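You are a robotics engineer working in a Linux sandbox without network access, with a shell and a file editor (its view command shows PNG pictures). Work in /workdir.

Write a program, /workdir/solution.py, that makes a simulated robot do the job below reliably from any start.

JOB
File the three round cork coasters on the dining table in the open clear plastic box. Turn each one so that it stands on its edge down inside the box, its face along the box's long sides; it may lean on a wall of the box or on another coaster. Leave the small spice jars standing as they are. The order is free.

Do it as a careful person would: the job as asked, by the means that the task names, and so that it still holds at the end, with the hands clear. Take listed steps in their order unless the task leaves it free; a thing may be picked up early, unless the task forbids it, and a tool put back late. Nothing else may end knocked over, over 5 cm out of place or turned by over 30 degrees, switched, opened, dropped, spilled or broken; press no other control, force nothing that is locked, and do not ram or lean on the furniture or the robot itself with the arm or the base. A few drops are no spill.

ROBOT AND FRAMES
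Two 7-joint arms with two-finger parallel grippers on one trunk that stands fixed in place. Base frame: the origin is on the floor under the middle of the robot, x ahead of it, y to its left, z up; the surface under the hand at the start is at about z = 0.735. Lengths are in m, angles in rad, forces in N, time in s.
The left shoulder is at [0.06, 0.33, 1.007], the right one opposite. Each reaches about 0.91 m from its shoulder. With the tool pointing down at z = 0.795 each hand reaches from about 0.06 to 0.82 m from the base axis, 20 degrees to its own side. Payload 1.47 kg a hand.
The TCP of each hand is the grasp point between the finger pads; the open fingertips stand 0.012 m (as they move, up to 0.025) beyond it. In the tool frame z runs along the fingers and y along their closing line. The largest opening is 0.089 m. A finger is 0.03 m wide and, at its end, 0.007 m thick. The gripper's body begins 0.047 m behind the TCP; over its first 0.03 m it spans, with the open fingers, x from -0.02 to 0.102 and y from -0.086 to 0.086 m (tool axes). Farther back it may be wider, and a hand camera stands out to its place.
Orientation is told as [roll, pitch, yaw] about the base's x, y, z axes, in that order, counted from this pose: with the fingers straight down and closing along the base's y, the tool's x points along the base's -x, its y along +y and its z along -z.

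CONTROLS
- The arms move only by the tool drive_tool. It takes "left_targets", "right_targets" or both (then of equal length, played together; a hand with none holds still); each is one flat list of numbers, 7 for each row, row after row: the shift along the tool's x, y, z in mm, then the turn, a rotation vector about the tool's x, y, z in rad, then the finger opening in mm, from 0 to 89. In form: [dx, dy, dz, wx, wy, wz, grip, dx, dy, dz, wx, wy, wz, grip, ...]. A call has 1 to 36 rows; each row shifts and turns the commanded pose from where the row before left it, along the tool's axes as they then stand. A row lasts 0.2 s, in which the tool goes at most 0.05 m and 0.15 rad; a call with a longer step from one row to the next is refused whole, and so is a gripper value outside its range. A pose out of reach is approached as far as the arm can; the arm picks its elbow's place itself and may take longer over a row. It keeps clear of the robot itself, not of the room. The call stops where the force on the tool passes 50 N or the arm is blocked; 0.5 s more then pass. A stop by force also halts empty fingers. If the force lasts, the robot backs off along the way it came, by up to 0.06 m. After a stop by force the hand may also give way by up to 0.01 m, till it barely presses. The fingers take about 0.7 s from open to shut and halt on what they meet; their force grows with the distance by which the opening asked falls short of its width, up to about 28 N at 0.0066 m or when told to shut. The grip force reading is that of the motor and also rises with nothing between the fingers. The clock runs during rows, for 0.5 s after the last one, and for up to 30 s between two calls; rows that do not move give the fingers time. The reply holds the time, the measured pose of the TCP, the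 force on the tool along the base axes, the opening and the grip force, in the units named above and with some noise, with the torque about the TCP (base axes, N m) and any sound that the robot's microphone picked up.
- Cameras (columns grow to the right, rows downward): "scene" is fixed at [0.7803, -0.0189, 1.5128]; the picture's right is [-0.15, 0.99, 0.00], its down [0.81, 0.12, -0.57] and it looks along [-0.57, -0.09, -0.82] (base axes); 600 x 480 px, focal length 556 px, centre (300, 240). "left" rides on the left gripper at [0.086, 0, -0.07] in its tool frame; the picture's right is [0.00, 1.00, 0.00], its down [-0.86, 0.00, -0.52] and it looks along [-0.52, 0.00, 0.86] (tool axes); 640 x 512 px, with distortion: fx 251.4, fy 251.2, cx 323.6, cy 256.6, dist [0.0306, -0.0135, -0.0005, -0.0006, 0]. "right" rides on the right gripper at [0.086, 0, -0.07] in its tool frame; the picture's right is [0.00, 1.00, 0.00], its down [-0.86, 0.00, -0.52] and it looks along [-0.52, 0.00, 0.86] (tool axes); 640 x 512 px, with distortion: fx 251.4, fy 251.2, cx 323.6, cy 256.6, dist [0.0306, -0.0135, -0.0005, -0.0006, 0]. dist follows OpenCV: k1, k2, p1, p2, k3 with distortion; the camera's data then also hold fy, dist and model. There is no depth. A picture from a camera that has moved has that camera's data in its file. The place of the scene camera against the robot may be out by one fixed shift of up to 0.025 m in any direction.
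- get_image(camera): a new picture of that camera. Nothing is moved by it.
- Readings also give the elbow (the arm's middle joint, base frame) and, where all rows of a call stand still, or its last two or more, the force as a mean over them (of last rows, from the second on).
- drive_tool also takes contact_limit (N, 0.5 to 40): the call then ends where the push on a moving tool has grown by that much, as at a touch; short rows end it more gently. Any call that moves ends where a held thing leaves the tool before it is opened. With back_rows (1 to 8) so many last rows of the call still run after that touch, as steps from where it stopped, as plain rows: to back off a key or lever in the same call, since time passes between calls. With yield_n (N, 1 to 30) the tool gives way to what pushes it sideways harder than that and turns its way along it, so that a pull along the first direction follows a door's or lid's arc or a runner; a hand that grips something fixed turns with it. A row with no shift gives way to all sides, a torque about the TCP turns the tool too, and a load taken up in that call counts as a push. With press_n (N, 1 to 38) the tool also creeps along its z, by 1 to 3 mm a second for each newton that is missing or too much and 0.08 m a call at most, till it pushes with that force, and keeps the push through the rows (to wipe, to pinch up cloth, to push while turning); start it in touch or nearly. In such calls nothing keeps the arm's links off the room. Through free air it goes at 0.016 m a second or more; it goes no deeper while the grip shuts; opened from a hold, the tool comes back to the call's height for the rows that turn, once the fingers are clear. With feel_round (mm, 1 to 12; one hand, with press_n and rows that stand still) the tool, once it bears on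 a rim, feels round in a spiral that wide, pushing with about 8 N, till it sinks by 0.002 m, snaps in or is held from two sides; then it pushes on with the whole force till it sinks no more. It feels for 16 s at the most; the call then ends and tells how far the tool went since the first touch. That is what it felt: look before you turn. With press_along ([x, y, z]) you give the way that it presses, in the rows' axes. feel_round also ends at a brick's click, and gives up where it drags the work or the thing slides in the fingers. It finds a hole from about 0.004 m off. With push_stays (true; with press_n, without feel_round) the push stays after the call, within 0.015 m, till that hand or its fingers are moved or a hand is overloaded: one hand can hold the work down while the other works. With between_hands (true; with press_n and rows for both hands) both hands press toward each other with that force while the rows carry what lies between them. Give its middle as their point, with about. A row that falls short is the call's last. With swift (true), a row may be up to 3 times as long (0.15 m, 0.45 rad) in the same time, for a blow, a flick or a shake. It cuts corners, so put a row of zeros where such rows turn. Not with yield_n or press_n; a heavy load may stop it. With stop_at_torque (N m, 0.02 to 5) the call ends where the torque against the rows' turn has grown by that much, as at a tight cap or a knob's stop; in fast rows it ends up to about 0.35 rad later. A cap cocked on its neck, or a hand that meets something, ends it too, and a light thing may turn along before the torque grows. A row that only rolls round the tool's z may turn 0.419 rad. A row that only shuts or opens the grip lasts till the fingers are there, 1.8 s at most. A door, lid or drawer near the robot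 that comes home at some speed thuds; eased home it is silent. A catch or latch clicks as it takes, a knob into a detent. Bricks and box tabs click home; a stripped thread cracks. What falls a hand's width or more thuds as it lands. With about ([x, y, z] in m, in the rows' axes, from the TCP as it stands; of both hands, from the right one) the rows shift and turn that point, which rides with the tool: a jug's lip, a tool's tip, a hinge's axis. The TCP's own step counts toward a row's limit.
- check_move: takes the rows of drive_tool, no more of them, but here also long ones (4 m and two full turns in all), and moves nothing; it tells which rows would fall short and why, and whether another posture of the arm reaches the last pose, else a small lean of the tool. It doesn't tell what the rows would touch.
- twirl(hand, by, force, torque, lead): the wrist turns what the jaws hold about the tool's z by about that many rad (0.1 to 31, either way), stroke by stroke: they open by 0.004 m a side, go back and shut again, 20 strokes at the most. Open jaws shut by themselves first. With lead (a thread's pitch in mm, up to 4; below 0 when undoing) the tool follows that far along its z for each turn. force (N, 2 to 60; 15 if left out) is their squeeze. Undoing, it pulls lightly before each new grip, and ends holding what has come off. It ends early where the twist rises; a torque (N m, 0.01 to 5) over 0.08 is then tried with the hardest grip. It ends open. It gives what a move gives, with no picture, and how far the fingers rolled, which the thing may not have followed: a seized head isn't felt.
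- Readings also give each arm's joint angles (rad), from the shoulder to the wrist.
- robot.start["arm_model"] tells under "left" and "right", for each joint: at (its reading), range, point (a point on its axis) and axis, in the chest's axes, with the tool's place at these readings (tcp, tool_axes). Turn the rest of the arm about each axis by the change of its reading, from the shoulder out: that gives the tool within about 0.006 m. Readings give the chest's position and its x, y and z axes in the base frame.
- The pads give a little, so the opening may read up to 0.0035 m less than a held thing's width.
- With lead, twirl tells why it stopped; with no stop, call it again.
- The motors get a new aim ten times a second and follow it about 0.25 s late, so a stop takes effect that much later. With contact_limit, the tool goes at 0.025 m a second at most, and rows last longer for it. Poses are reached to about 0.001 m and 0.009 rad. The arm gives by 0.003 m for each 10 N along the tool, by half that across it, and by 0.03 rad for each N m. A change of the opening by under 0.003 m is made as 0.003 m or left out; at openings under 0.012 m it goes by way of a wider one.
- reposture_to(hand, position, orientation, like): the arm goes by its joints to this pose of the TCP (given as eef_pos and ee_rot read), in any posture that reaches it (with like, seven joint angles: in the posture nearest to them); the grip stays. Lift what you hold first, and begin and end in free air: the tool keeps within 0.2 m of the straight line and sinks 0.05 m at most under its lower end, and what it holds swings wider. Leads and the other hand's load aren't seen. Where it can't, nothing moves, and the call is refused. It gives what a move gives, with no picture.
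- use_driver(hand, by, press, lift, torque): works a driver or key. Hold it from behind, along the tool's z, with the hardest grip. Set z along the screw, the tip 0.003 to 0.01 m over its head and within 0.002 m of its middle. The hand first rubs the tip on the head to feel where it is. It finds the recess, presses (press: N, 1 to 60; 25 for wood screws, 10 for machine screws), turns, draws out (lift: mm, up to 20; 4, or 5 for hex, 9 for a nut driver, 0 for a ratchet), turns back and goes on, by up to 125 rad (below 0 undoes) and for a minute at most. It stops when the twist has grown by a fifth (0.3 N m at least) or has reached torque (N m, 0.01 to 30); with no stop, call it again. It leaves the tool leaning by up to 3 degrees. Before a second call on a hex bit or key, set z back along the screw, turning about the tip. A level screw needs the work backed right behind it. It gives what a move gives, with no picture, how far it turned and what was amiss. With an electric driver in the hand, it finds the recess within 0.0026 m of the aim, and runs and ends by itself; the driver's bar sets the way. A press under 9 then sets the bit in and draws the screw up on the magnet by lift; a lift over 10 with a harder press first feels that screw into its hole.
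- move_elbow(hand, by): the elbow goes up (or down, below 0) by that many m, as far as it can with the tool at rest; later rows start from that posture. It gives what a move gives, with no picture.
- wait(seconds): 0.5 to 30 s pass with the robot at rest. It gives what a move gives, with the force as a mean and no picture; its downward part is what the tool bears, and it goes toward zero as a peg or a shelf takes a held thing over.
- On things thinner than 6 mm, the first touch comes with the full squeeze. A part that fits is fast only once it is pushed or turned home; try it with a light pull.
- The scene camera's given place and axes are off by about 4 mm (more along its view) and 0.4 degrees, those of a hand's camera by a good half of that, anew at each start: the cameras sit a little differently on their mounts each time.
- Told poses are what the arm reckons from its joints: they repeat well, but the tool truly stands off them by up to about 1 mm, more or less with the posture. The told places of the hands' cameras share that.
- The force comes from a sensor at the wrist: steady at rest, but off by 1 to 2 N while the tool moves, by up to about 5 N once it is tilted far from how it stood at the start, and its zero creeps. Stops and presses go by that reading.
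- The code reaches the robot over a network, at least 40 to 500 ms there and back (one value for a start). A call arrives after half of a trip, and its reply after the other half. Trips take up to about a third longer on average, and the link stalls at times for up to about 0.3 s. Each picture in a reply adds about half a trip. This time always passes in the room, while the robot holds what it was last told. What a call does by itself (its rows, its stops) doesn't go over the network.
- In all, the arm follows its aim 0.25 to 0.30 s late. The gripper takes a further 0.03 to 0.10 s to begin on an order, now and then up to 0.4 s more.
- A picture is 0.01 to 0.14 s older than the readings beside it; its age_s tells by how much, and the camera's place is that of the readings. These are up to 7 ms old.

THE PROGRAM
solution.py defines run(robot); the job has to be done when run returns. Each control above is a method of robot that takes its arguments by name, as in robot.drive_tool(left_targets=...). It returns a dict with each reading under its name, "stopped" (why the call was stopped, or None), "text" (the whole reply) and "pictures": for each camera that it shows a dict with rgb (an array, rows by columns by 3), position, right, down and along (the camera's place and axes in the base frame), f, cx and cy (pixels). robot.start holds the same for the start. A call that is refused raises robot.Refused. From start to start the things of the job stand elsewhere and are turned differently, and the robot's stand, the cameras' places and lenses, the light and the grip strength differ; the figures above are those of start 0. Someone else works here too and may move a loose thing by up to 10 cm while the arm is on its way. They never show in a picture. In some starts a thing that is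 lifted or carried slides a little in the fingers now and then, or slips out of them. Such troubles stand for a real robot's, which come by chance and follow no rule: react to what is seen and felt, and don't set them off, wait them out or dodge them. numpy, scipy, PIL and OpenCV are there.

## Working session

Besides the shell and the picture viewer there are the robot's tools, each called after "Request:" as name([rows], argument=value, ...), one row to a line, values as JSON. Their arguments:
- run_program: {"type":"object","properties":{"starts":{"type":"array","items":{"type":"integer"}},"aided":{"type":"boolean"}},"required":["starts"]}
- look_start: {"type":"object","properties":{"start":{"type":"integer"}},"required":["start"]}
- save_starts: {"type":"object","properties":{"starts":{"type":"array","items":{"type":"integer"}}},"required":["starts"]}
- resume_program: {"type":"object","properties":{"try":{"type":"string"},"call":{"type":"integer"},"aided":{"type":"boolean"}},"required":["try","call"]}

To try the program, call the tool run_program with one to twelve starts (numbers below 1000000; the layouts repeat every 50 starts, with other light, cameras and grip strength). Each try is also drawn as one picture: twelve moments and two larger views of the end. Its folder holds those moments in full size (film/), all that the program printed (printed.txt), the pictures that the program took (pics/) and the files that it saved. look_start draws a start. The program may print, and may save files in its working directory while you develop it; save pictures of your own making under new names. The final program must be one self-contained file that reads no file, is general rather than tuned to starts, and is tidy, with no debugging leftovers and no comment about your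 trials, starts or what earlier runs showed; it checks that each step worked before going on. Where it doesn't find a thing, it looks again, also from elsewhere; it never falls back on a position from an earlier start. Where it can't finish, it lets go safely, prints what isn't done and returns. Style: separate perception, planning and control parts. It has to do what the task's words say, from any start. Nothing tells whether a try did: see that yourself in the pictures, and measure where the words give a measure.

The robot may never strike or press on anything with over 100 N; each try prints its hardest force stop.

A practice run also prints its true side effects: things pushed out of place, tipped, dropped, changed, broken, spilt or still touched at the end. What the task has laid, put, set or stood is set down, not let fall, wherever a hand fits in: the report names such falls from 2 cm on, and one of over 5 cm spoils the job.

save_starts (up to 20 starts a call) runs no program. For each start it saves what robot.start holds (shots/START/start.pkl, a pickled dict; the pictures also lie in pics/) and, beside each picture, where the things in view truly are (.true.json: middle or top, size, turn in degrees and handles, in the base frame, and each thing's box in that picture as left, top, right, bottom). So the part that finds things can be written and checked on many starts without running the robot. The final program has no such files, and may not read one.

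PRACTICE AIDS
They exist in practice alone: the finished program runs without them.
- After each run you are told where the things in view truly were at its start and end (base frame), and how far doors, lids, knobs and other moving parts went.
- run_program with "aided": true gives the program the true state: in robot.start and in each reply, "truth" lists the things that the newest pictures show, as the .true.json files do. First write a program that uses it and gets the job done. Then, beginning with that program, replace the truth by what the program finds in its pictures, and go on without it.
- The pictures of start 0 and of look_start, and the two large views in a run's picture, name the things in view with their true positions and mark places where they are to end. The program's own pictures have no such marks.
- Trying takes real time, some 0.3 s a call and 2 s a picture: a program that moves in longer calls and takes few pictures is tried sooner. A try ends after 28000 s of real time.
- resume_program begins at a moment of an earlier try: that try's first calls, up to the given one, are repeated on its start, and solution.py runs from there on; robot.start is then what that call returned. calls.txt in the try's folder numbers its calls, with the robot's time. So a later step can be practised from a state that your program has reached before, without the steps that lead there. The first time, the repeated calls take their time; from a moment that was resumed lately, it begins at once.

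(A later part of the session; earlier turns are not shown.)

Request:
run_program(starts=[300,302,303,305,308,309,310,311,312,313,314,316])

```text
start 300: the program ran to its end; ended at 153 s after 67 calls; force stops 0; side effects: none; picture: runs/049_start300/film.png
truly, at the start (base frame, m): cork coaster middle [0.37, -0.05, 0.834], turned 90.0 degrees; food box top [0.513, -0.037, 0.739], turned -62.0 degrees; cork coaster middle [0.45, 0.13, 0.834], turned 90.0 degrees; cork coaster middle [0.45, -0.25, 0.834], turned 90.0 degrees; spice jar middle [0.45, 0.13, 0.781], turned 90.0 degrees; spice jar middle [0.45, -0.25, 0.781], turned 90.0 degrees; spice jar middle [0.37, -0.05, 0.781], turned 90.0 degrees; food box middle [0.513, -0.037, 0.765], turned -62.0 degrees
truly, at the end (base frame, m): cork coaster middle [0.547, -0.031, 0.785], turned -103.0 degrees; food box top [0.513, -0.037, 0.739], turned -62.0 degrees; cork coaster middle [0.531, -0.014, 0.785], turned 101.0 degrees; cork coaster middle [0.479, -0.043, 0.786], turned -46.0 degrees; lid middle [0.45, -0.25, 0.823], turned 90.0 degrees; spice jar middle [0.45, -0.25, 0.781], turned 90.0 degrees; autumn mug middle [0.588, -0.539, 0.788], turned -130.0 degrees; lid middle [0.45, 0.13, 0.823], turned 90.0 degrees; spice jar middle [0.45, 0.13, 0.781], turned 90.0 degrees; oilcloth clip middle [0.232, -0.63, 0.723], turned 90.0 degrees; lid middle [0.37, -0.05, 0.823], turned 90.0 degrees
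All coasters stand in the box.

start 302: the program ran to its end; ended at 175 s after 68 calls; force stops 0; side effects: none; picture: runs/049_start302/film.png
truly, at the start (base frame, m): cork coaster middle [0.37, 0.0, 0.834], turned 90.0 degrees; food box top [0.522, 0.023, 0.739], turned 155.0 degrees; cork coaster middle [0.45, 0.18, 0.834], turned 90.0 degrees; cork coaster middle [0.45, -0.2, 0.834], turned 90.0 degrees; spice jar middle [0.45, 0.18, 0.781], turned 90.0 degrees; spice jar middle [0.45, -0.2, 0.781], turned 90.0 degrees; autumn mug middle [0.588, -0.489, 0.788], turned -130.0 degrees; food box middle [0.522, 0.023, 0.765], turned 155.0 degrees; spice jar middle [0.37, 0.0, 0.781], turned 90.0 degrees; round trivet middle [0.772, -0.139, 0.739], turned 90.0 degrees; paper towel stand middle [0.848, -0.415, 0.887], turned 130.0 degrees
truly, at the end (base frame, m): cork coaster middle [0.526, -0.009, 0.785], turned 121.0 degrees; food box top [0.521, 0.022, 0.739], turned 156.0 degrees; cork coaster middle [0.543, 0.049, 0.785], turned 140.0 degrees; cork coaster middle [0.499, -0.005, 0.785], turned -11.0 degrees; lid middle [0.45, -0.2, 0.823], turned 90.0 degrees; lid middle [0.45, 0.18, 0.823], turned 90.0 degrees; autumn mug middle [0.588, -0.489, 0.788], turned -130.0 degrees; spice jar middle [0.45, -0.2, 0.781], turned 90.0 degrees; spice jar middle [0.45, 0.18, 0.781], turned 90.0 degrees; oilcloth clip middle [0.232, -0.58, 0.723], turned 90.0 degrees
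All coasters stand in the box.

start 303: the program ran to its end; ended at 163 s after 66 calls; force stops 0; side effects: none; picture: runs/049_start303/film.png
truly, at the start (base frame, m): cork coaster middle [0.37, 0.05, 0.834], turned 90.0 degrees; food box top [0.553, 0.208, 0.739], turned -90.0 degrees; cork coaster middle [0.45, 0.23, 0.834], turned 90.0 degrees; cork coaster middle [0.45, -0.15, 0.834], turned 90.0 degrees; spice jar middle [0.45, -0.15, 0.781], turned 90.0 degrees; spice jar middle [0.45, 0.23, 0.781], turned 90.0 degrees; spice jar middle [0.37, 0.05, 0.781], turned 90.0 degrees; food box middle [0.553, 0.208, 0.765], turned -90.0 degrees; round trivet middle [0.772, -0.089, 0.739], turned 90.0 degrees
truly, at the end (base frame, m): cork coaster middle [0.529, 0.188, 0.786], turned -9.0 degrees; food box top [0.555, 0.205, 0.739], turned -89.0 degrees; cork coaster middle [0.522, 0.214, 0.786], turned -102.0 degrees; cork coaster middle [0.589, 0.199, 0.785], turned -134.0 degrees; lid middle [0.45, 0.23, 0.823], turned 90.0 degrees; autumn mug middle [0.588, -0.439, 0.788], turned -130.0 degrees; spice jar middle [0.45, 0.23, 0.781], turned 90.0 degrees; lid middle [0.45, -0.15, 0.823], turned 90.0 degrees; food box middle [0.555, 0.205, 0.765], turned -89.0 degrees; spice jar middle [0.45, -0.15, 0.781], turned 90.0 degrees; lid middle [0.37, 0.05, 0.823], turned 90.0 degrees; copper roasting pan middle [0.71, -0.675, 0.859], turned 130.0 degrees
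All coasters stand in the box.

start 305: the program ran to its end; ended at 155 s after 67 calls; force stops 0; side effects: none; picture: runs/049_start305/film.png
truly, at the start (base frame, m): cork coaster middle [0.37, -0.05, 0.834], turned 90.0 degrees; food box top [0.644, 0.039, 0.739], turned -86.0 degrees; cork coaster middle [0.45, 0.13, 0.834], turned 90.0 degrees; cork coaster middle [0.45, -0.25, 0.834], turned 90.0 degrees; spice jar middle [0.45, -0.25, 0.781], turned 90.0 degrees; spice jar middle [0.37, -0.05, 0.781], turned 90.0 degrees; spice jar middle [0.45, 0.13, 0.781], turned 90.0 degrees; food box middle [0.644, 0.039, 0.765], turned -86.0 degrees; round trivet middle [0.772, -0.189, 0.739], turned 90.0 degrees
truly, at the end (base frame, m): cork coaster middle [0.608, 0.047, 0.785], turned -122.0 degrees; food box top [0.642, 0.04, 0.739], turned -86.0 degrees; cork coaster middle [0.676, 0.039, 0.786], turned 8.0 degrees; cork coaster middle [0.618, 0.025, 0.785], turned 90.0 degrees; lid middle [0.45, -0.25, 0.823], turned 90.0 degrees; spice jar middle [0.45, -0.25, 0.781], turned 90.0 degrees; autumn mug middle [0.588, -0.539, 0.788], turned -130.0 degrees; lid middle [0.45, 0.13, 0.823], turned 90.0 degrees; spice jar middle [0.45, 0.13, 0.781], turned 90.0 degrees; lid middle [0.37, -0.05, 0.823], turned 90.0 degrees
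All coasters stand in the box.

start 308: the program ran to its end; ended at 164 s after 68 calls; force stops 0; side effects: none; picture: runs/049_start308/film.png
truly, at the start (base frame, m): cork coaster middle [0.37, -0.05, 0.834], turned 90.0 degrees; food box top [0.574, 0.135, 0.739], turned -68.0 degrees; cork coaster middle [0.45, 0.13, 0.834], turned 90.0 degrees; cork coaster middle [0.45, -0.25, 0.834], turned 90.0 degrees; spice jar middle [0.45, -0.25, 0.781], turned 90.0 degrees; spice jar middle [0.45, 0.13, 0.781], turned 90.0 degrees; autumn mug middle [0.588, -0.539, 0.788], turned -130.0 degrees; round trivet middle [0.772, -0.189, 0.739], turned 90.0 degrees; food box middle [0.574, 0.135, 0.765], turned -68.0 degrees; spice jar middle [0.37, -0.05, 0.781], turned 90.0 degrees; paper towel stand middle [0.848, -0.465, 0.887], turned 130.0 degrees
truly, at the end (base frame, m): cork coaster middle [0.605, 0.147, 0.785], turned -108.0 degrees; food box top [0.573, 0.137, 0.739], turned -67.0 degrees; cork coaster middle [0.556, 0.11, 0.785], turned 158.0 degrees; cork coaster middle [0.539, 0.129, 0.785], turned -23.0 degrees; lid middle [0.45, -0.25, 0.823], turned 90.0 degrees; spice jar middle [0.45, -0.25, 0.781], turned 90.0 degrees; autumn mug middle [0.588, -0.539, 0.788], turned -130.0 degrees; lid middle [0.45, 0.13, 0.823], turned 90.0 degrees; spice jar middle [0.45, 0.13, 0.781], turned 90.0 degrees; plastic tub middle [0.445, -0.76, 0.805], turned 90.0 degrees; oilcloth clip middle [0.232, -0.63, 0.723], turned 90.0 degrees; lid middle [0.37, -0.05, 0.823], turned 90.0 degrees; food box middle [0.573, 0.137, 0.765], turned -67.0 degrees
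All coasters stand in the box.

start 309: the program ran to its end; ended at 147 s after 67 calls; force stops 0; side effects: none; picture: runs/049_start309/film.png
truly, at the start (base frame, m): cork coaster middle [0.37, 0.0, 0.834], turned 90.0 degrees; food box top [0.662, 0.178, 0.739], turned 69.0 degrees; cork coaster middle [0.45, 0.18, 0.834], turned 90.0 degrees; cork coaster middle [0.45, -0.2, 0.834], turned 90.0 degrees; spice jar middle [0.45, 0.18, 0.781], turned 90.0 degrees; spice jar middle [0.45, -0.2, 0.781], turned 90.0 degrees; food box middle [0.662, 0.178, 0.765], turned 69.0 degrees; spice jar middle [0.37, 0.0, 0.781], turned 90.0 degrees
truly, at the end (base frame, m): cork coaster middle [0.631, 0.172, 0.785], turned 33.0 degrees; food box top [0.662, 0.18, 0.739], turned 69.0 degrees; cork coaster middle [0.688, 0.158, 0.785], turned -102.0 degrees; cork coaster middle [0.635, 0.201, 0.786], turned -31.0 degrees; lid middle [0.45, -0.2, 0.823], turned 90.0 degrees; lid middle [0.45, 0.18, 0.823], turned 90.0 degrees; autumn mug middle [0.588, -0.489, 0.788], turned -130.0 degrees; spice jar middle [0.45, -0.2, 0.781], turned 90.0 degrees; spice jar middle [0.45, 0.18, 0.781], turned 90.0 degrees; plastic tub middle [0.445, -0.71, 0.805], turned 90.0 degrees; oilcloth clip middle [0.232, -0.58, 0.723], turned 90.0 degrees
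All coasters stand in the box.

start 310: the program ran to its end; ended at 170 s after 67 calls; force stops 0; side effects: none; picture: runs/049_start310/film.png
truly, at the start (base frame, m): cork coaster middle [0.42, -0.05, 0.834], turned 90.0 degrees; food box top [0.646, 0.019, 0.739], turned 137.0 degrees; cork coaster middle [0.5, 0.13, 0.834], turned 90.0 degrees; cork coaster middle [0.5, -0.25, 0.834], turned 90.0 degrees; spice jar middle [0.5, -0.25, 0.781], turned 90.0 degrees; spice jar middle [0.42, -0.05, 0.781], turned 90.0 degrees; spice jar middle [0.5, 0.13, 0.781], turned 90.0 degrees; food box middle [0.646, 0.019, 0.765], turned 137.0 degrees
truly, at the end (base frame, m): cork coaster middle [0.643, -0.013, 0.785], turned 0.0 degrees; food box top [0.645, 0.019, 0.739], turned 138.0 degrees; cork coaster middle [0.673, 0.039, 0.785], turned 1.0 degrees; cork coaster middle [0.615, 0.002, 0.786], turned -34.0 degrees; lid middle [0.5, -0.25, 0.823], turned 90.0 degrees; spice jar middle [0.5, -0.25, 0.781], turned 90.0 degrees; plastic box lid middle [0.675, -0.675, 0.988], turned 130.0 degrees; autumn mug middle [0.638, -0.539, 0.788], turned -130.0 degrees; lid middle [0.5, 0.13, 0.823], turned 90.0 degrees; spice jar middle [0.5, 0.13, 0.781], turned 90.0 degrees; plastic tub middle [0.495, -0.76, 0.805], turned 90.0 degrees; lid middle [0.42, -0.05, 0.823], turned 90.0 degrees
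All coasters stand in the box.

start 311: the program ran to its end; ended at 171 s after 69 calls; force stops 0; side effects: none; picture: runs/049_start311/film.png
truly, at the start (base frame, m): cork coaster middle [0.37, 0.0, 0.834], turned 90.0 degrees; food box top [0.594, 0.123, 0.739], turned -130.0 degrees; cork coaster middle [0.45, 0.18, 0.834], turned 90.0 degrees; cork coaster middle [0.45, -0.2, 0.834], turned 90.0 degrees; spice jar middle [0.45, 0.18, 0.781], turned 90.0 degrees; spice jar middle [0.45, -0.2, 0.781], turned 90.0 degrees; food box middle [0.594, 0.123, 0.765], turned -130.0 degrees; spice jar middle [0.37, 0.0, 0.781], turned 90.0 degrees; autumn mug middle [0.588, -0.489, 0.788], turned -130.0 degrees; round trivet middle [0.772, -0.139, 0.739], turned 90.0 degrees
truly, at the end (base frame, m): cork coaster middle [0.572, 0.153, 0.785], turned 35.0 degrees; food box top [0.594, 0.126, 0.739], turned -130.0 degrees; cork coaster middle [0.626, 0.125, 0.785], turned 41.0 degrees; cork coaster middle [0.613, 0.097, 0.786], turned 63.0 degrees; lid middle [0.45, -0.2, 0.823], turned 90.0 degrees; autumn mug middle [0.588, -0.489, 0.788], turned -130.0 degrees; lid middle [0.45, 0.18, 0.823], turned 90.0 degrees; spice jar middle [0.45, -0.2, 0.781], turned 90.0 degrees; spice jar middle [0.45, 0.18, 0.781], turned 90.0 degrees
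All coasters stand in the box.

start 312: the program ran to its end; ended at 153 s after 69 calls; force stops 0; side effects: none; picture: runs/049_start312/film.png
truly, at the start (base frame, m): cork coaster middle [0.37, 0.0, 0.834], turned 90.0 degrees; food box top [0.51, -0.03, 0.739], turned 4.0 degrees; cork coaster middle [0.45, 0.18, 0.834], turned 90.0 degrees; cork coaster middle [0.45, -0.2, 0.834], turned 90.0 degrees; spice jar middle [0.45, -0.2, 0.781], turned 90.0 degrees; food box middle [0.51, -0.03, 0.765], turned 4.0 degrees; spice jar middle [0.37, 0.0, 0.781], turned 90.0 degrees; spice jar middle [0.45, 0.18, 0.781], turned 90.0 degrees; autumn mug middle [0.588, -0.489, 0.788], turned -130.0 degrees; round trivet middle [0.772, -0.139, 0.739], turned 90.0 degrees
truly, at the end (base frame, m): cork coaster middle [0.527, -0.053, 0.785], turned 46.0 degrees; food box top [0.511, -0.029, 0.739], turned 5.0 degrees; cork coaster middle [0.517, 0.005, 0.785], turned 168.0 degrees; cork coaster middle [0.503, -0.063, 0.786], turned 18.0 degrees; lid middle [0.45, -0.2, 0.823], turned 90.0 degrees; autumn mug middle [0.588, -0.489, 0.788], turned -130.0 degrees; lid middle [0.45, 0.18, 0.823], turned 90.0 degrees; spice jar middle [0.45, -0.2, 0.781], turned 90.0 degrees; spice jar middle [0.45, 0.18, 0.781], turned 90.0 degrees; oilcloth clip middle [0.232, -0.58, 0.723], turned 90.0 degrees
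All coasters stand in the box.

start 313: the program ran to its end; ended at 158 s after 67 calls; force stops 0; side effects: none; picture: runs/049_start313/film.png
truly, at the start (base frame, m): cork coaster middle [0.42, 0.0, 0.834], turned 90.0 degrees; food box top [0.724, 0.16, 0.739], turned 71.0 degrees; cork coaster middle [0.5, 0.18, 0.834], turned 90.0 degrees; cork coaster middle [0.5, -0.2, 0.834], turned 90.0 degrees; spice jar middle [0.5, -0.2, 0.781], turned 90.0 degrees; spice jar middle [0.42, 0.0, 0.781], turned 90.0 degrees; spice jar middle [0.5, 0.18, 0.781], turned 90.0 degrees; food box middle [0.724, 0.16, 0.765], turned 71.0 degrees
truly, at the end (base frame, m): cork coaster middle [0.694, 0.181, 0.786], turned -134.0 degrees; food box top [0.723, 0.162, 0.739], turned 72.0 degrees; cork coaster middle [0.753, 0.143, 0.785], turned -92.0 degrees; cork coaster middle [0.693, 0.154, 0.785], turned -67.0 degrees; lid middle [0.5, -0.2, 0.823], turned 90.0 degrees; lid middle [0.5, 0.18, 0.823], turned 90.0 degrees; autumn mug middle [0.638, -0.489, 0.788], turned -130.0 degrees; spice jar middle [0.5, -0.2, 0.781], turned 90.0 degrees; spice jar middle [0.5, 0.18, 0.781], turned 90.0 degrees; oilcloth clip middle [0.282, -0.58, 0.723], turned 90.0 degrees
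All coasters stand in the box.

start 314: the program ran to its end; ended at 142 s after 66 calls; force stops 0; side effects: none; picture: runs/049_start314/film.png
truly, at the start (base frame, m): cork coaster middle [0.37, 0.0, 0.834], turned 90.0 degrees; food box top [0.629, 0.15, 0.739], turned -81.0 degrees; cork coaster middle [0.45, 0.18, 0.834], turned 90.0 degrees; cork coaster middle [0.45, -0.2, 0.834], turned 90.0 degrees; spice jar middle [0.45, 0.18, 0.781], turned 90.0 degrees; spice jar middle [0.45, -0.2, 0.781], turned 90.0 degrees; spice jar middle [0.37, 0.0, 0.781], turned 90.0 degrees; food box middle [0.629, 0.15, 0.765], turned -81.0 degrees; autumn mug middle [0.588, -0.489, 0.788], turned -130.0 degrees
truly, at the end (base frame, m): cork coaster middle [0.65, 0.174, 0.785], turned 56.0 degrees; food box top [0.628, 0.15, 0.739], turned -80.0 degrees; cork coaster middle [0.662, 0.149, 0.785], turned -39.0 degrees; cork coaster middle [0.594, 0.147, 0.785], turned -41.0 degrees; lid middle [0.45, -0.2, 0.823], turned 90.0 degrees; lid middle [0.45, 0.18, 0.823], turned 90.0 degrees; autumn mug middle [0.588, -0.489, 0.788], turned -130.0 degrees; spice jar middle [0.45, -0.2, 0.781], turned 90.0 degrees; spice jar middle [0.45, 0.18, 0.781], turned 90.0 degrees; plastic tub middle [0.445, -0.71, 0.805], turned 90.0 degrees; oilcloth clip middle [0.232, -0.58, 0.723], turned 90.0 degrees; steel roasting pan middle [0.71, -0.725, 0.937], turned 130.0 degrees
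All coasters stand in the box.

start 316: the program ran to its end; ended at 160 s after 68 calls; force stops 0; side effects: none; picture: runs/049_start316/film.png
truly, at the start (base frame, m): cork coaster middle [0.37, 0.0, 0.834], turned 90.0 degrees; food box top [0.623, 0.075, 0.739], turned 144.0 degrees; cork coaster middle [0.45, 0.18, 0.834], turned 90.0 degrees; cork coaster middle [0.45, -0.2, 0.834], turned 90.0 degrees; spice jar middle [0.45, -0.2, 0.781], turned 90.0 degrees; spice jar middle [0.45, 0.18, 0.781], turned 90.0 degrees; spice jar middle [0.37, 0.0, 0.781], turned 90.0 degrees; food box middle [0.623, 0.075, 0.765], turned 144.0 degrees; autumn mug middle [0.588, -0.489, 0.788], turned -130.0 degrees; round trivet middle [0.772, -0.139, 0.739], turned 90.0 degrees
truly, at the end (base frame, m): cork coaster middle [0.62, 0.048, 0.785], turned 4.0 degrees; food box top [0.625, 0.075, 0.739], turned 145.0 degrees; cork coaster middle [0.651, 0.098, 0.785], turned 130.0 degrees; cork coaster middle [0.597, 0.054, 0.785], turned -22.0 degrees; lid middle [0.45, -0.2, 0.823], turned 90.0 degrees; lid middle [0.45, 0.18, 0.823], turned 90.0 degrees; autumn mug middle [0.588, -0.489, 0.788], turned -130.0 degrees; spice jar middle [0.45, -0.2, 0.781], turned 90.0 degrees; spice jar middle [0.45, 0.18, 0.781], turned 90.0 degrees; plastic tub middle [0.445, -0.71, 0.805], turned 90.0 degrees; oilcloth clip middle [0.232, -0.58, 0.723], turned 90.0 degrees
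All coasters stand in the box.
```

```bash
cd /workdir && md5sum solution.py && wc -l solution.py && ls runs | tail -5
```

```text
53d75d35f860740e65d523bd6e023852  solution.py
1352 solution.py
049_start311
049_start312
049_start313
049_start314
049_start316
```

Request:
run_program(starts=[317,318,319,320,321,324,327,328,329,330,331,333])

```text
start 317: the program ran to its end; ended at 158 s after 69 calls; force stops 0; side effects: none; picture: runs/050_start317/film.png
truly, at the start (base frame, m): cork coaster middle [0.37, 0.0, 0.834], turned 90.0 degrees; food box top [0.507, -0.014, 0.739], turned 8.0 degrees; cork coaster middle [0.45, 0.18, 0.834], turned 90.0 degrees; cork coaster middle [0.45, -0.2, 0.834], turned 90.0 degrees; spice jar middle [0.45, 0.18, 0.781], turned 90.0 degrees; spice jar middle [0.37, 0.0, 0.781], turned 90.0 degrees; food box middle [0.507, -0.014, 0.765], turned 8.0 degrees; spice jar middle [0.45, -0.2, 0.781], turned 90.0 degrees
truly, at the end (base frame, m): cork coaster middle [0.523, -0.039, 0.785], turned 43.0 degrees; food box top [0.507, -0.015, 0.739], turned 9.0 degrees; cork coaster middle [0.511, 0.02, 0.785], turned 175.0 degrees; cork coaster middle [0.501, -0.049, 0.785], turned 19.0 degrees; lid middle [0.45, -0.2, 0.823], turned 90.0 degrees; lid middle [0.45, 0.18, 0.823], turned 90.0 degrees; autumn mug middle [0.588, -0.489, 0.788], turned -130.0 degrees; spice jar middle [0.45, -0.2, 0.781], turned 90.0 degrees; spice jar middle [0.45, 0.18, 0.781], turned 90.0 degrees; oilcloth clip middle [0.232, -0.58, 0.723], turned 90.0 degrees
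All coasters stand in the box.

start 318: the program ran to its end; ended at 152 s after 66 calls; force stops 0; side effects: none; picture: runs/050_start318/film.png
truly, at the start (base frame, m): cork coaster middle [0.37, 0.0, 0.834], turned 90.0 degrees; food box top [0.589, 0.089, 0.739], turned 70.0 degrees; cork coaster middle [0.45, 0.18, 0.834], turned 90.0 degrees; cork coaster middle [0.45, -0.2, 0.834], turned 90.0 degrees; spice jar middle [0.45, 0.18, 0.781], turned 90.0 degrees; spice jar middle [0.45, -0.2, 0.781], turned 90.0 degrees; food box middle [0.589, 0.089, 0.765], turned 70.0 degrees; spice jar middle [0.37, 0.0, 0.781], turned 90.0 degrees; autumn mug middle [0.588, -0.489, 0.788], turned -130.0 degrees; round trivet middle [0.772, -0.139, 0.739], turned 90.0 degrees; paper towel stand middle [0.848, -0.415, 0.887], turned 130.0 degrees
truly, at the end (base frame, m): cork coaster middle [0.558, 0.082, 0.786], turned 25.0 degrees; food box top [0.589, 0.09, 0.739], turned 71.0 degrees; cork coaster middle [0.56, 0.111, 0.786], turned -137.0 degrees; cork coaster middle [0.616, 0.069, 0.786], turned -141.0 degrees; lid middle [0.45, -0.2, 0.823], turned 90.0 degrees; lid middle [0.45, 0.18, 0.823], turned 90.0 degrees; autumn mug middle [0.588, -0.489, 0.788], turned -130.0 degrees; spice jar middle [0.45, -0.2, 0.781], turned 90.0 degrees; spice jar middle [0.45, 0.18, 0.781], turned 90.0 degrees; plastic tub middle [0.445, -0.71, 0.805], turned 90.0 degrees; oilcloth clip middle [0.232, -0.58, 0.723], turned 90.0 degrees; steel roasting pan middle [0.71, -0.725, 0.937], turned 130.0 degrees
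All coasters stand in the box.

start 319: the program ran to its end; ended at 179 s after 69 calls; force stops 0; side effects: none; picture: runs/050_start319/film.png
truly, at the start (base frame, m): cork coaster middle [0.37, 0.0, 0.834], turned 90.0 degrees; food box top [0.608, 0.15, 0.739], turned -131.0 degrees; cork coaster middle [0.45, 0.18, 0.834], turned 90.0 degrees; cork coaster middle [0.45, -0.2, 0.834], turned 90.0 degrees; spice jar middle [0.45, -0.2, 0.781], turned 90.0 degrees; spice jar middle [0.45, 0.18, 0.781], turned 90.0 degrees; spice jar middle [0.37, 0.0, 0.781], turned 90.0 degrees; food box middle [0.608, 0.15, 0.765], turned -131.0 degrees; round trivet middle [0.772, -0.139, 0.739], turned 90.0 degrees; autumn mug middle [0.588, -0.489, 0.788], turned -130.0 degrees
truly, at the end (base frame, m): cork coaster middle [0.587, 0.177, 0.785], turned 34.0 degrees; food box top [0.609, 0.15, 0.739], turned -130.0 degrees; cork coaster middle [0.64, 0.146, 0.786], turned 43.0 degrees; cork coaster middle [0.629, 0.122, 0.786], turned 59.0 degrees; lid middle [0.45, -0.2, 0.823], turned 90.0 degrees; lid middle [0.45, 0.18, 0.823], turned 90.0 degrees; autumn mug middle [0.588, -0.489, 0.788], turned -130.0 degrees; spice jar middle [0.45, -0.2, 0.781], turned 90.0 degrees; spice jar middle [0.45, 0.18, 0.781], turned 90.0 degrees; food box middle [0.609, 0.15, 0.765], turned -130.0 degrees
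All coasters stand in the box.

start 320: the program ran to its end; ended at 162 s after 70 calls; force stops 0; side effects: none; picture: runs/050_start320/film.png
truly, at the start (base frame, m): cork coaster middle [0.37, 0.0, 0.834], turned 90.0 degrees; food box top [0.604, 0.145, 0.739], turned 174.0 degrees; cork coaster middle [0.45, 0.18, 0.834], turned 90.0 degrees; cork coaster middle [0.45, -0.2, 0.834], turned 90.0 degrees; spice jar middle [0.45, -0.2, 0.781], turned 90.0 degrees; spice jar middle [0.45, 0.18, 0.781], turned 90.0 degrees; food box middle [0.604, 0.145, 0.765], turned 174.0 degrees; spice jar middle [0.37, 0.0, 0.781], turned 90.0 degrees; round trivet middle [0.772, -0.139, 0.739], turned 90.0 degrees; autumn mug middle [0.588, -0.489, 0.788], turned -130.0 degrees; paper towel stand middle [0.848, -0.415, 0.887], turned 130.0 degrees
truly, at the end (base frame, m): cork coaster middle [0.615, 0.177, 0.785], turned -24.0 degrees; food box top [0.603, 0.145, 0.739], turned 174.0 degrees; cork coaster middle [0.587, 0.172, 0.785], turned 166.0 degrees; cork coaster middle [0.59, 0.112, 0.785], turned 8.0 degrees; lid middle [0.45, -0.2, 0.823], turned 90.0 degrees; lid middle [0.45, 0.18, 0.823], turned 90.0 degrees; autumn mug middle [0.588, -0.489, 0.788], turned -130.0 degrees; spice jar middle [0.45, -0.2, 0.781], turned 90.0 degrees; spice jar middle [0.45, 0.18, 0.781], turned 90.0 degrees; food box middle [0.603, 0.145, 0.765], turned 174.0 degrees
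All coasters stand in the box.

start 321: the program ran to its end; ended at 159 s after 66 calls; force stops 0; side effects: none; picture: runs/050_start321/film.png
truly, at the start (base frame, m): cork coaster middle [0.37, 0.0, 0.834], turned 90.0 degrees; food box top [0.552, 0.088, 0.739], turned -95.0 degrees; cork coaster middle [0.45, 0.18, 0.834], turned 90.0 degrees; cork coaster middle [0.45, -0.2, 0.834], turned 90.0 degrees; spice jar middle [0.45, 0.18, 0.781], turned 90.0 degrees; spice jar middle [0.45, -0.2, 0.781], turned 90.0 degrees; spice jar middle [0.37, 0.0, 0.781], turned 90.0 degrees; food box middle [0.552, 0.088, 0.765], turned -95.0 degrees
truly, at the end (base frame, m): cork coaster middle [0.525, 0.072, 0.785], turned 50.0 degrees; food box top [0.553, 0.088, 0.739], turned -94.0 degrees; cork coaster middle [0.52, 0.1, 0.786], turned -123.0 degrees; cork coaster middle [0.585, 0.075, 0.786], turned -123.0 degrees; lid middle [0.45, -0.2, 0.823], turned 90.0 degrees; lid middle [0.45, 0.18, 0.823], turned 90.0 degrees; autumn mug middle [0.588, -0.489, 0.788], turned -130.0 degrees; spice jar middle [0.45, -0.2, 0.781], turned 90.0 degrees; spice jar middle [0.45, 0.18, 0.781], turned 90.0 degrees; plastic tub middle [0.445, -0.71, 0.805], turned 90.0 degrees; oilcloth clip middle [0.232, -0.58, 0.723], turned 90.0 degrees; steel roasting pan middle [0.71, -0.725, 0.937], turned 130.0 degrees
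All coasters stand in the box.

start 324: the program ran to its end; ended at 154 s after 66 calls; force stops 0; side effects: none; picture: runs/050_start324/film.png
truly, at the start (base frame, m): cork coaster middle [0.37, -0.05, 0.834], turned 90.0 degrees; food box top [0.501, -0.103, 0.739], turned -139.0 degrees; cork coaster middle [0.45, 0.13, 0.834], turned 90.0 degrees; cork coaster middle [0.45, -0.25, 0.834], turned 90.0 degrees; spice jar middle [0.45, 0.13, 0.781], turned 90.0 degrees; spice jar middle [0.45, -0.25, 0.781], turned 90.0 degrees; spice jar middle [0.37, -0.05, 0.781], turned 90.0 degrees; food box middle [0.501, -0.103, 0.765], turned -139.0 degrees
truly, at the end (base frame, m): cork coaster middle [0.47, -0.097, 0.785], turned 1.0 degrees; food box top [0.501, -0.103, 0.739], turned -138.0 degrees; cork coaster middle [0.485, -0.072, 0.785], turned -177.0 degrees; cork coaster middle [0.518, -0.134, 0.786], turned -157.0 degrees; lid middle [0.45, -0.25, 0.823], turned 90.0 degrees; spice jar middle [0.45, -0.25, 0.781], turned 90.0 degrees; plastic box lid middle [0.625, -0.675, 0.988], turned 130.0 degrees; autumn mug middle [0.588, -0.539, 0.788], turned -130.0 degrees; lid middle [0.45, 0.13, 0.823], turned 90.0 degrees; spice jar middle [0.45, 0.13, 0.781], turned 90.0 degrees; plastic tub middle [0.445, -0.76, 0.805], turned 90.0 degrees; oilcloth clip middle [0.232, -0.63, 0.723], turned 90.0 degrees; lid middle [0.37, -0.05, 0.823], turned 90.0 degrees; food box middle [0.501, -0.103, 0.765], turned -138.0 degrees
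All coasters stand in the box.

start 327: the program ran to its end; ended at 160 s after 66 calls; force stops 0; side effects: none; picture: runs/050_start327/film.png
truly, at the start (base frame, m): cork coaster middle [0.42, 0.05, 0.834], turned 90.0 degrees; food box top [0.624, 0.165, 0.739], turned -105.0 degrees; cork coaster middle [0.5, 0.23, 0.834], turned 90.0 degrees; cork coaster middle [0.5, -0.15, 0.834], turned 90.0 degrees; spice jar middle [0.5, 0.23, 0.781], turned 90.0 degrees; spice jar middle [0.42, 0.05, 0.781], turned 90.0 degrees; spice jar middle [0.5, -0.15, 0.781], turned 90.0 degrees; food box middle [0.624, 0.165, 0.765], turned -105.0 degrees
truly, at the end (base frame, m): cork coaster middle [0.653, 0.171, 0.785], turned -61.0 degrees; food box top [0.624, 0.165, 0.739], turned -104.0 degrees; cork coaster middle [0.655, 0.147, 0.786], turned -87.0 degrees; cork coaster middle [0.594, 0.18, 0.785], turned -60.0 degrees; lid middle [0.5, 0.23, 0.823], turned 90.0 degrees; spice jar middle [0.5, 0.23, 0.781], turned 90.0 degrees; autumn mug middle [0.638, -0.439, 0.788], turned -130.0 degrees; lid middle [0.5, -0.15, 0.823], turned 90.0 degrees; plastic tub middle [0.495, -0.66, 0.805], turned 90.0 degrees; oilcloth clip middle [0.282, -0.53, 0.723], turned 90.0 degrees; spice jar middle [0.5, -0.15, 0.781], turned 90.0 degrees; lid middle [0.42, 0.05, 0.823], turned 90.0 degrees; food box middle [0.624, 0.165, 0.765], turned -104.0 degrees
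All coasters stand in the box.

start 328: the program ran to its end; ended at 142 s after 66 calls; force stops 0; side effects: none; picture: runs/050_start328/film.png
truly, at the start (base frame, m): cork coaster middle [0.37, 0.0, 0.834], turned 90.0 degrees; food box top [0.532, 0.013, 0.739], turned 60.0 degrees; cork coaster middle [0.45, 0.18, 0.834], turned 90.0 degrees; cork coaster middle [0.45, -0.2, 0.834], turned 90.0 degrees; spice jar middle [0.45, -0.2, 0.781], turned 90.0 degrees; spice jar middle [0.45, 0.18, 0.781], turned 90.0 degrees; spice jar middle [0.37, 0.0, 0.781], turned 90.0 degrees; food box middle [0.532, 0.013, 0.765], turned 60.0 degrees; autumn mug middle [0.588, -0.489, 0.788], turned -130.0 degrees; round trivet middle [0.772, -0.139, 0.739], turned 90.0 degrees
truly, at the end (base frame, m): cork coaster middle [0.564, 0.018, 0.785], turned 21.0 degrees; food box top [0.532, 0.013, 0.739], turned 60.0 degrees; cork coaster middle [0.509, 0.039, 0.786], turned -151.0 degrees; cork coaster middle [0.555, -0.013, 0.786], turned -153.0 degrees; lid middle [0.45, -0.2, 0.823], turned 90.0 degrees; lid middle [0.45, 0.18, 0.823], turned 90.0 degrees; autumn mug middle [0.588, -0.489, 0.788], turned -130.0 degrees; spice jar middle [0.45, -0.2, 0.781], turned 90.0 degrees; spice jar middle [0.45, 0.18, 0.781], turned 90.0 degrees; plastic tub middle [0.445, -0.71, 0.805], turned 90.0 degrees; oilcloth clip middle [0.232, -0.58, 0.723], turned 90.0 degrees
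All coasters stand in the box.

start 329: the program ran to its end; ended at 166 s after 69 calls; force stops 0; side effects: none; picture: runs/050_start329/film.png
truly, at the start (base frame, m): cork coaster middle [0.42, -0.05, 0.834], turned 90.0 degrees; food box top [0.598, -0.023, 0.739], turned -4.0 degrees; cork coaster middle [0.5, 0.13, 0.834], turned 90.0 degrees; cork coaster middle [0.5, -0.25, 0.834], turned 90.0 degrees; spice jar middle [0.5, -0.25, 0.781], turned 90.0 degrees; spice jar middle [0.5, 0.13, 0.781], turned 90.0 degrees; spice jar middle [0.42, -0.05, 0.781], turned 90.0 degrees; autumn mug middle [0.638, -0.539, 0.788], turned -130.0 degrees; food box middle [0.598, -0.023, 0.765], turned -4.0 degrees; plastic box lid middle [0.675, -0.675, 0.988], turned 130.0 degrees
truly, at the end (base frame, m): cork coaster middle [0.612, 0.011, 0.785], turned -16.0 degrees; food box top [0.599, -0.022, 0.739], turned -4.0 degrees; cork coaster middle [0.59, 0.006, 0.785], turned 163.0 degrees; cork coaster middle [0.587, -0.054, 0.785], turned 5.0 degrees; lid middle [0.5, -0.25, 0.823], turned 90.0 degrees; spice jar middle [0.5, -0.25, 0.781], turned 90.0 degrees; autumn mug middle [0.638, -0.539, 0.788], turned -130.0 degrees; lid middle [0.5, 0.13, 0.823], turned 90.0 degrees; spice jar middle [0.5, 0.13, 0.781], turned 90.0 degrees; oilcloth clip middle [0.282, -0.63, 0.723], turned 90.0 degrees; lid middle [0.42, -0.05, 0.823], turned 90.0 degrees; plastic tub middle [0.495, -0.76, 0.805], turned 90.0 degrees
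All coasters stand in the box.

start 330: the program ran to its end; ended at 180 s after 70 calls; force stops 0; side effects: none; picture: runs/050_start330/film.png
truly, at the start (base frame, m): cork coaster middle [0.37, 0.05, 0.834], turned 90.0 degrees; food box top [0.729, 0.151, 0.739], turned 9.0 degrees; cork coaster middle [0.45, 0.23, 0.834], turned 90.0 degrees; cork coaster middle [0.45, -0.15, 0.834], turned 90.0 degrees; spice jar middle [0.45, -0.15, 0.781], turned 90.0 degrees; spice jar middle [0.45, 0.23, 0.781], turned 90.0 degrees; spice jar middle [0.37, 0.05, 0.781], turned 90.0 degrees; autumn mug middle [0.588, -0.439, 0.788], turned -130.0 degrees; food box middle [0.729, 0.151, 0.765], turned 9.0 degrees
truly, at the end (base frame, m): cork coaster middle [0.708, 0.175, 0.785], turned 51.0 degrees; food box top [0.729, 0.151, 0.739], turned 10.0 degrees; cork coaster middle [0.728, 0.185, 0.785], turned -177.0 degrees; cork coaster middle [0.723, 0.117, 0.785], turned 16.0 degrees; lid middle [0.45, 0.23, 0.823], turned 90.0 degrees; autumn mug middle [0.588, -0.439, 0.788], turned -130.0 degrees; spice jar middle [0.45, 0.23, 0.781], turned 90.0 degrees; plastic tub middle [0.445, -0.66, 0.805], turned 90.0 degrees; lid middle [0.45, -0.15, 0.823], turned 90.0 degrees; spice jar middle [0.45, -0.15, 0.781], turned 90.0 degrees; oilcloth clip middle [0.232, -0.53, 0.723], turned 90.0 degrees; steel roasting pan middle [0.71, -0.675, 0.937], turned 130.0 degrees; lid middle [0.37, 0.05, 0.823], turned 90.0 degrees; copper roasting pan middle [0.71, -0.675, 0.859], turned 130.0 degrees
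All coasters stand in the box.

start 331: the program ran to its end; ended at 183 s after 70 calls; force stops 0; side effects: none; picture: runs/050_start331/film.png
truly, at the start (base frame, m): cork coaster middle [0.37, 0.0, 0.834], turned 90.0 degrees; food box top [0.615, 0.119, 0.739], turned -152.0 degrees; cork coaster middle [0.45, 0.18, 0.834], turned 90.0 degrees; cork coaster middle [0.45, -0.2, 0.834], turned 90.0 degrees; spice jar middle [0.45, -0.2, 0.781], turned 90.0 degrees; spice jar middle [0.37, 0.0, 0.781], turned 90.0 degrees; spice jar middle [0.45, 0.18, 0.781], turned 90.0 degrees; food box middle [0.615, 0.119, 0.765], turned -152.0 degrees; autumn mug middle [0.588, -0.489, 0.788], turned -130.0 degrees; round trivet middle [0.772, -0.139, 0.739], turned 90.0 degrees
truly, at the end (base frame, m): cork coaster middle [0.605, 0.153, 0.785], turned 13.0 degrees; food box top [0.615, 0.12, 0.739], turned -151.0 degrees; cork coaster middle [0.643, 0.105, 0.786], turned 18.0 degrees; cork coaster middle [0.623, 0.086, 0.786], turned 37.0 degrees; lid middle [0.45, -0.2, 0.823], turned 90.0 degrees; lid middle [0.45, 0.18, 0.823], turned 90.0 degrees; autumn mug middle [0.588, -0.489, 0.788], turned -130.0 degrees; spice jar middle [0.45, -0.2, 0.781], turned 90.0 degrees; spice jar middle [0.45, 0.18, 0.781], turned 90.0 degrees; oilcloth clip middle [0.232, -0.58, 0.723], turned 90.0 degrees
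All coasters stand in the box.

start 333: the program ran to its end; ended at 162 s after 66 calls; force stops 0; side effects: none; picture: runs/050_start333/film.png
truly, at the start (base frame, m): cork coaster middle [0.37, 0.0, 0.834], turned 90.0 degrees; food box top [0.611, 0.103, 0.739], turned 113.0 degrees; cork coaster middle [0.45, 0.18, 0.834], turned 90.0 degrees; cork coaster middle [0.45, -0.2, 0.834], turned 90.0 degrees; spice jar middle [0.45, 0.18, 0.781], turned 90.0 degrees; spice jar middle [0.45, -0.2, 0.781], turned 90.0 degrees; spice jar middle [0.37, 0.0, 0.781], turned 90.0 degrees; food box middle [0.611, 0.103, 0.765], turned 113.0 degrees
truly, at the end (base frame, m): cork coaster middle [0.597, 0.074, 0.785], turned 74.0 degrees; food box top [0.613, 0.102, 0.739], turned 113.0 degrees; cork coaster middle [0.645, 0.112, 0.785], turned -31.0 degrees; cork coaster middle [0.579, 0.096, 0.785], turned -24.0 degrees; plastic box lid middle [0.625, -0.625, 0.988], turned 130.0 degrees; lid middle [0.45, -0.2, 0.823], turned 90.0 degrees; lid middle [0.45, 0.18, 0.823], turned 90.0 degrees; autumn mug middle [0.588, -0.489, 0.788], turned -130.0 degrees; spice jar middle [0.45, -0.2, 0.781], turned 90.0 degrees; spice jar middle [0.45, 0.18, 0.781], turned 90.0 degrees; plastic tub middle [0.445, -0.71, 0.805], turned 90.0 degrees; oilcloth clip middle [0.232, -0.58, 0.723], turned 90.0 degrees; steel roasting pan middle [0.71, -0.725, 0.937], turned 130.0 degrees
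All coasters stand in the box.
```

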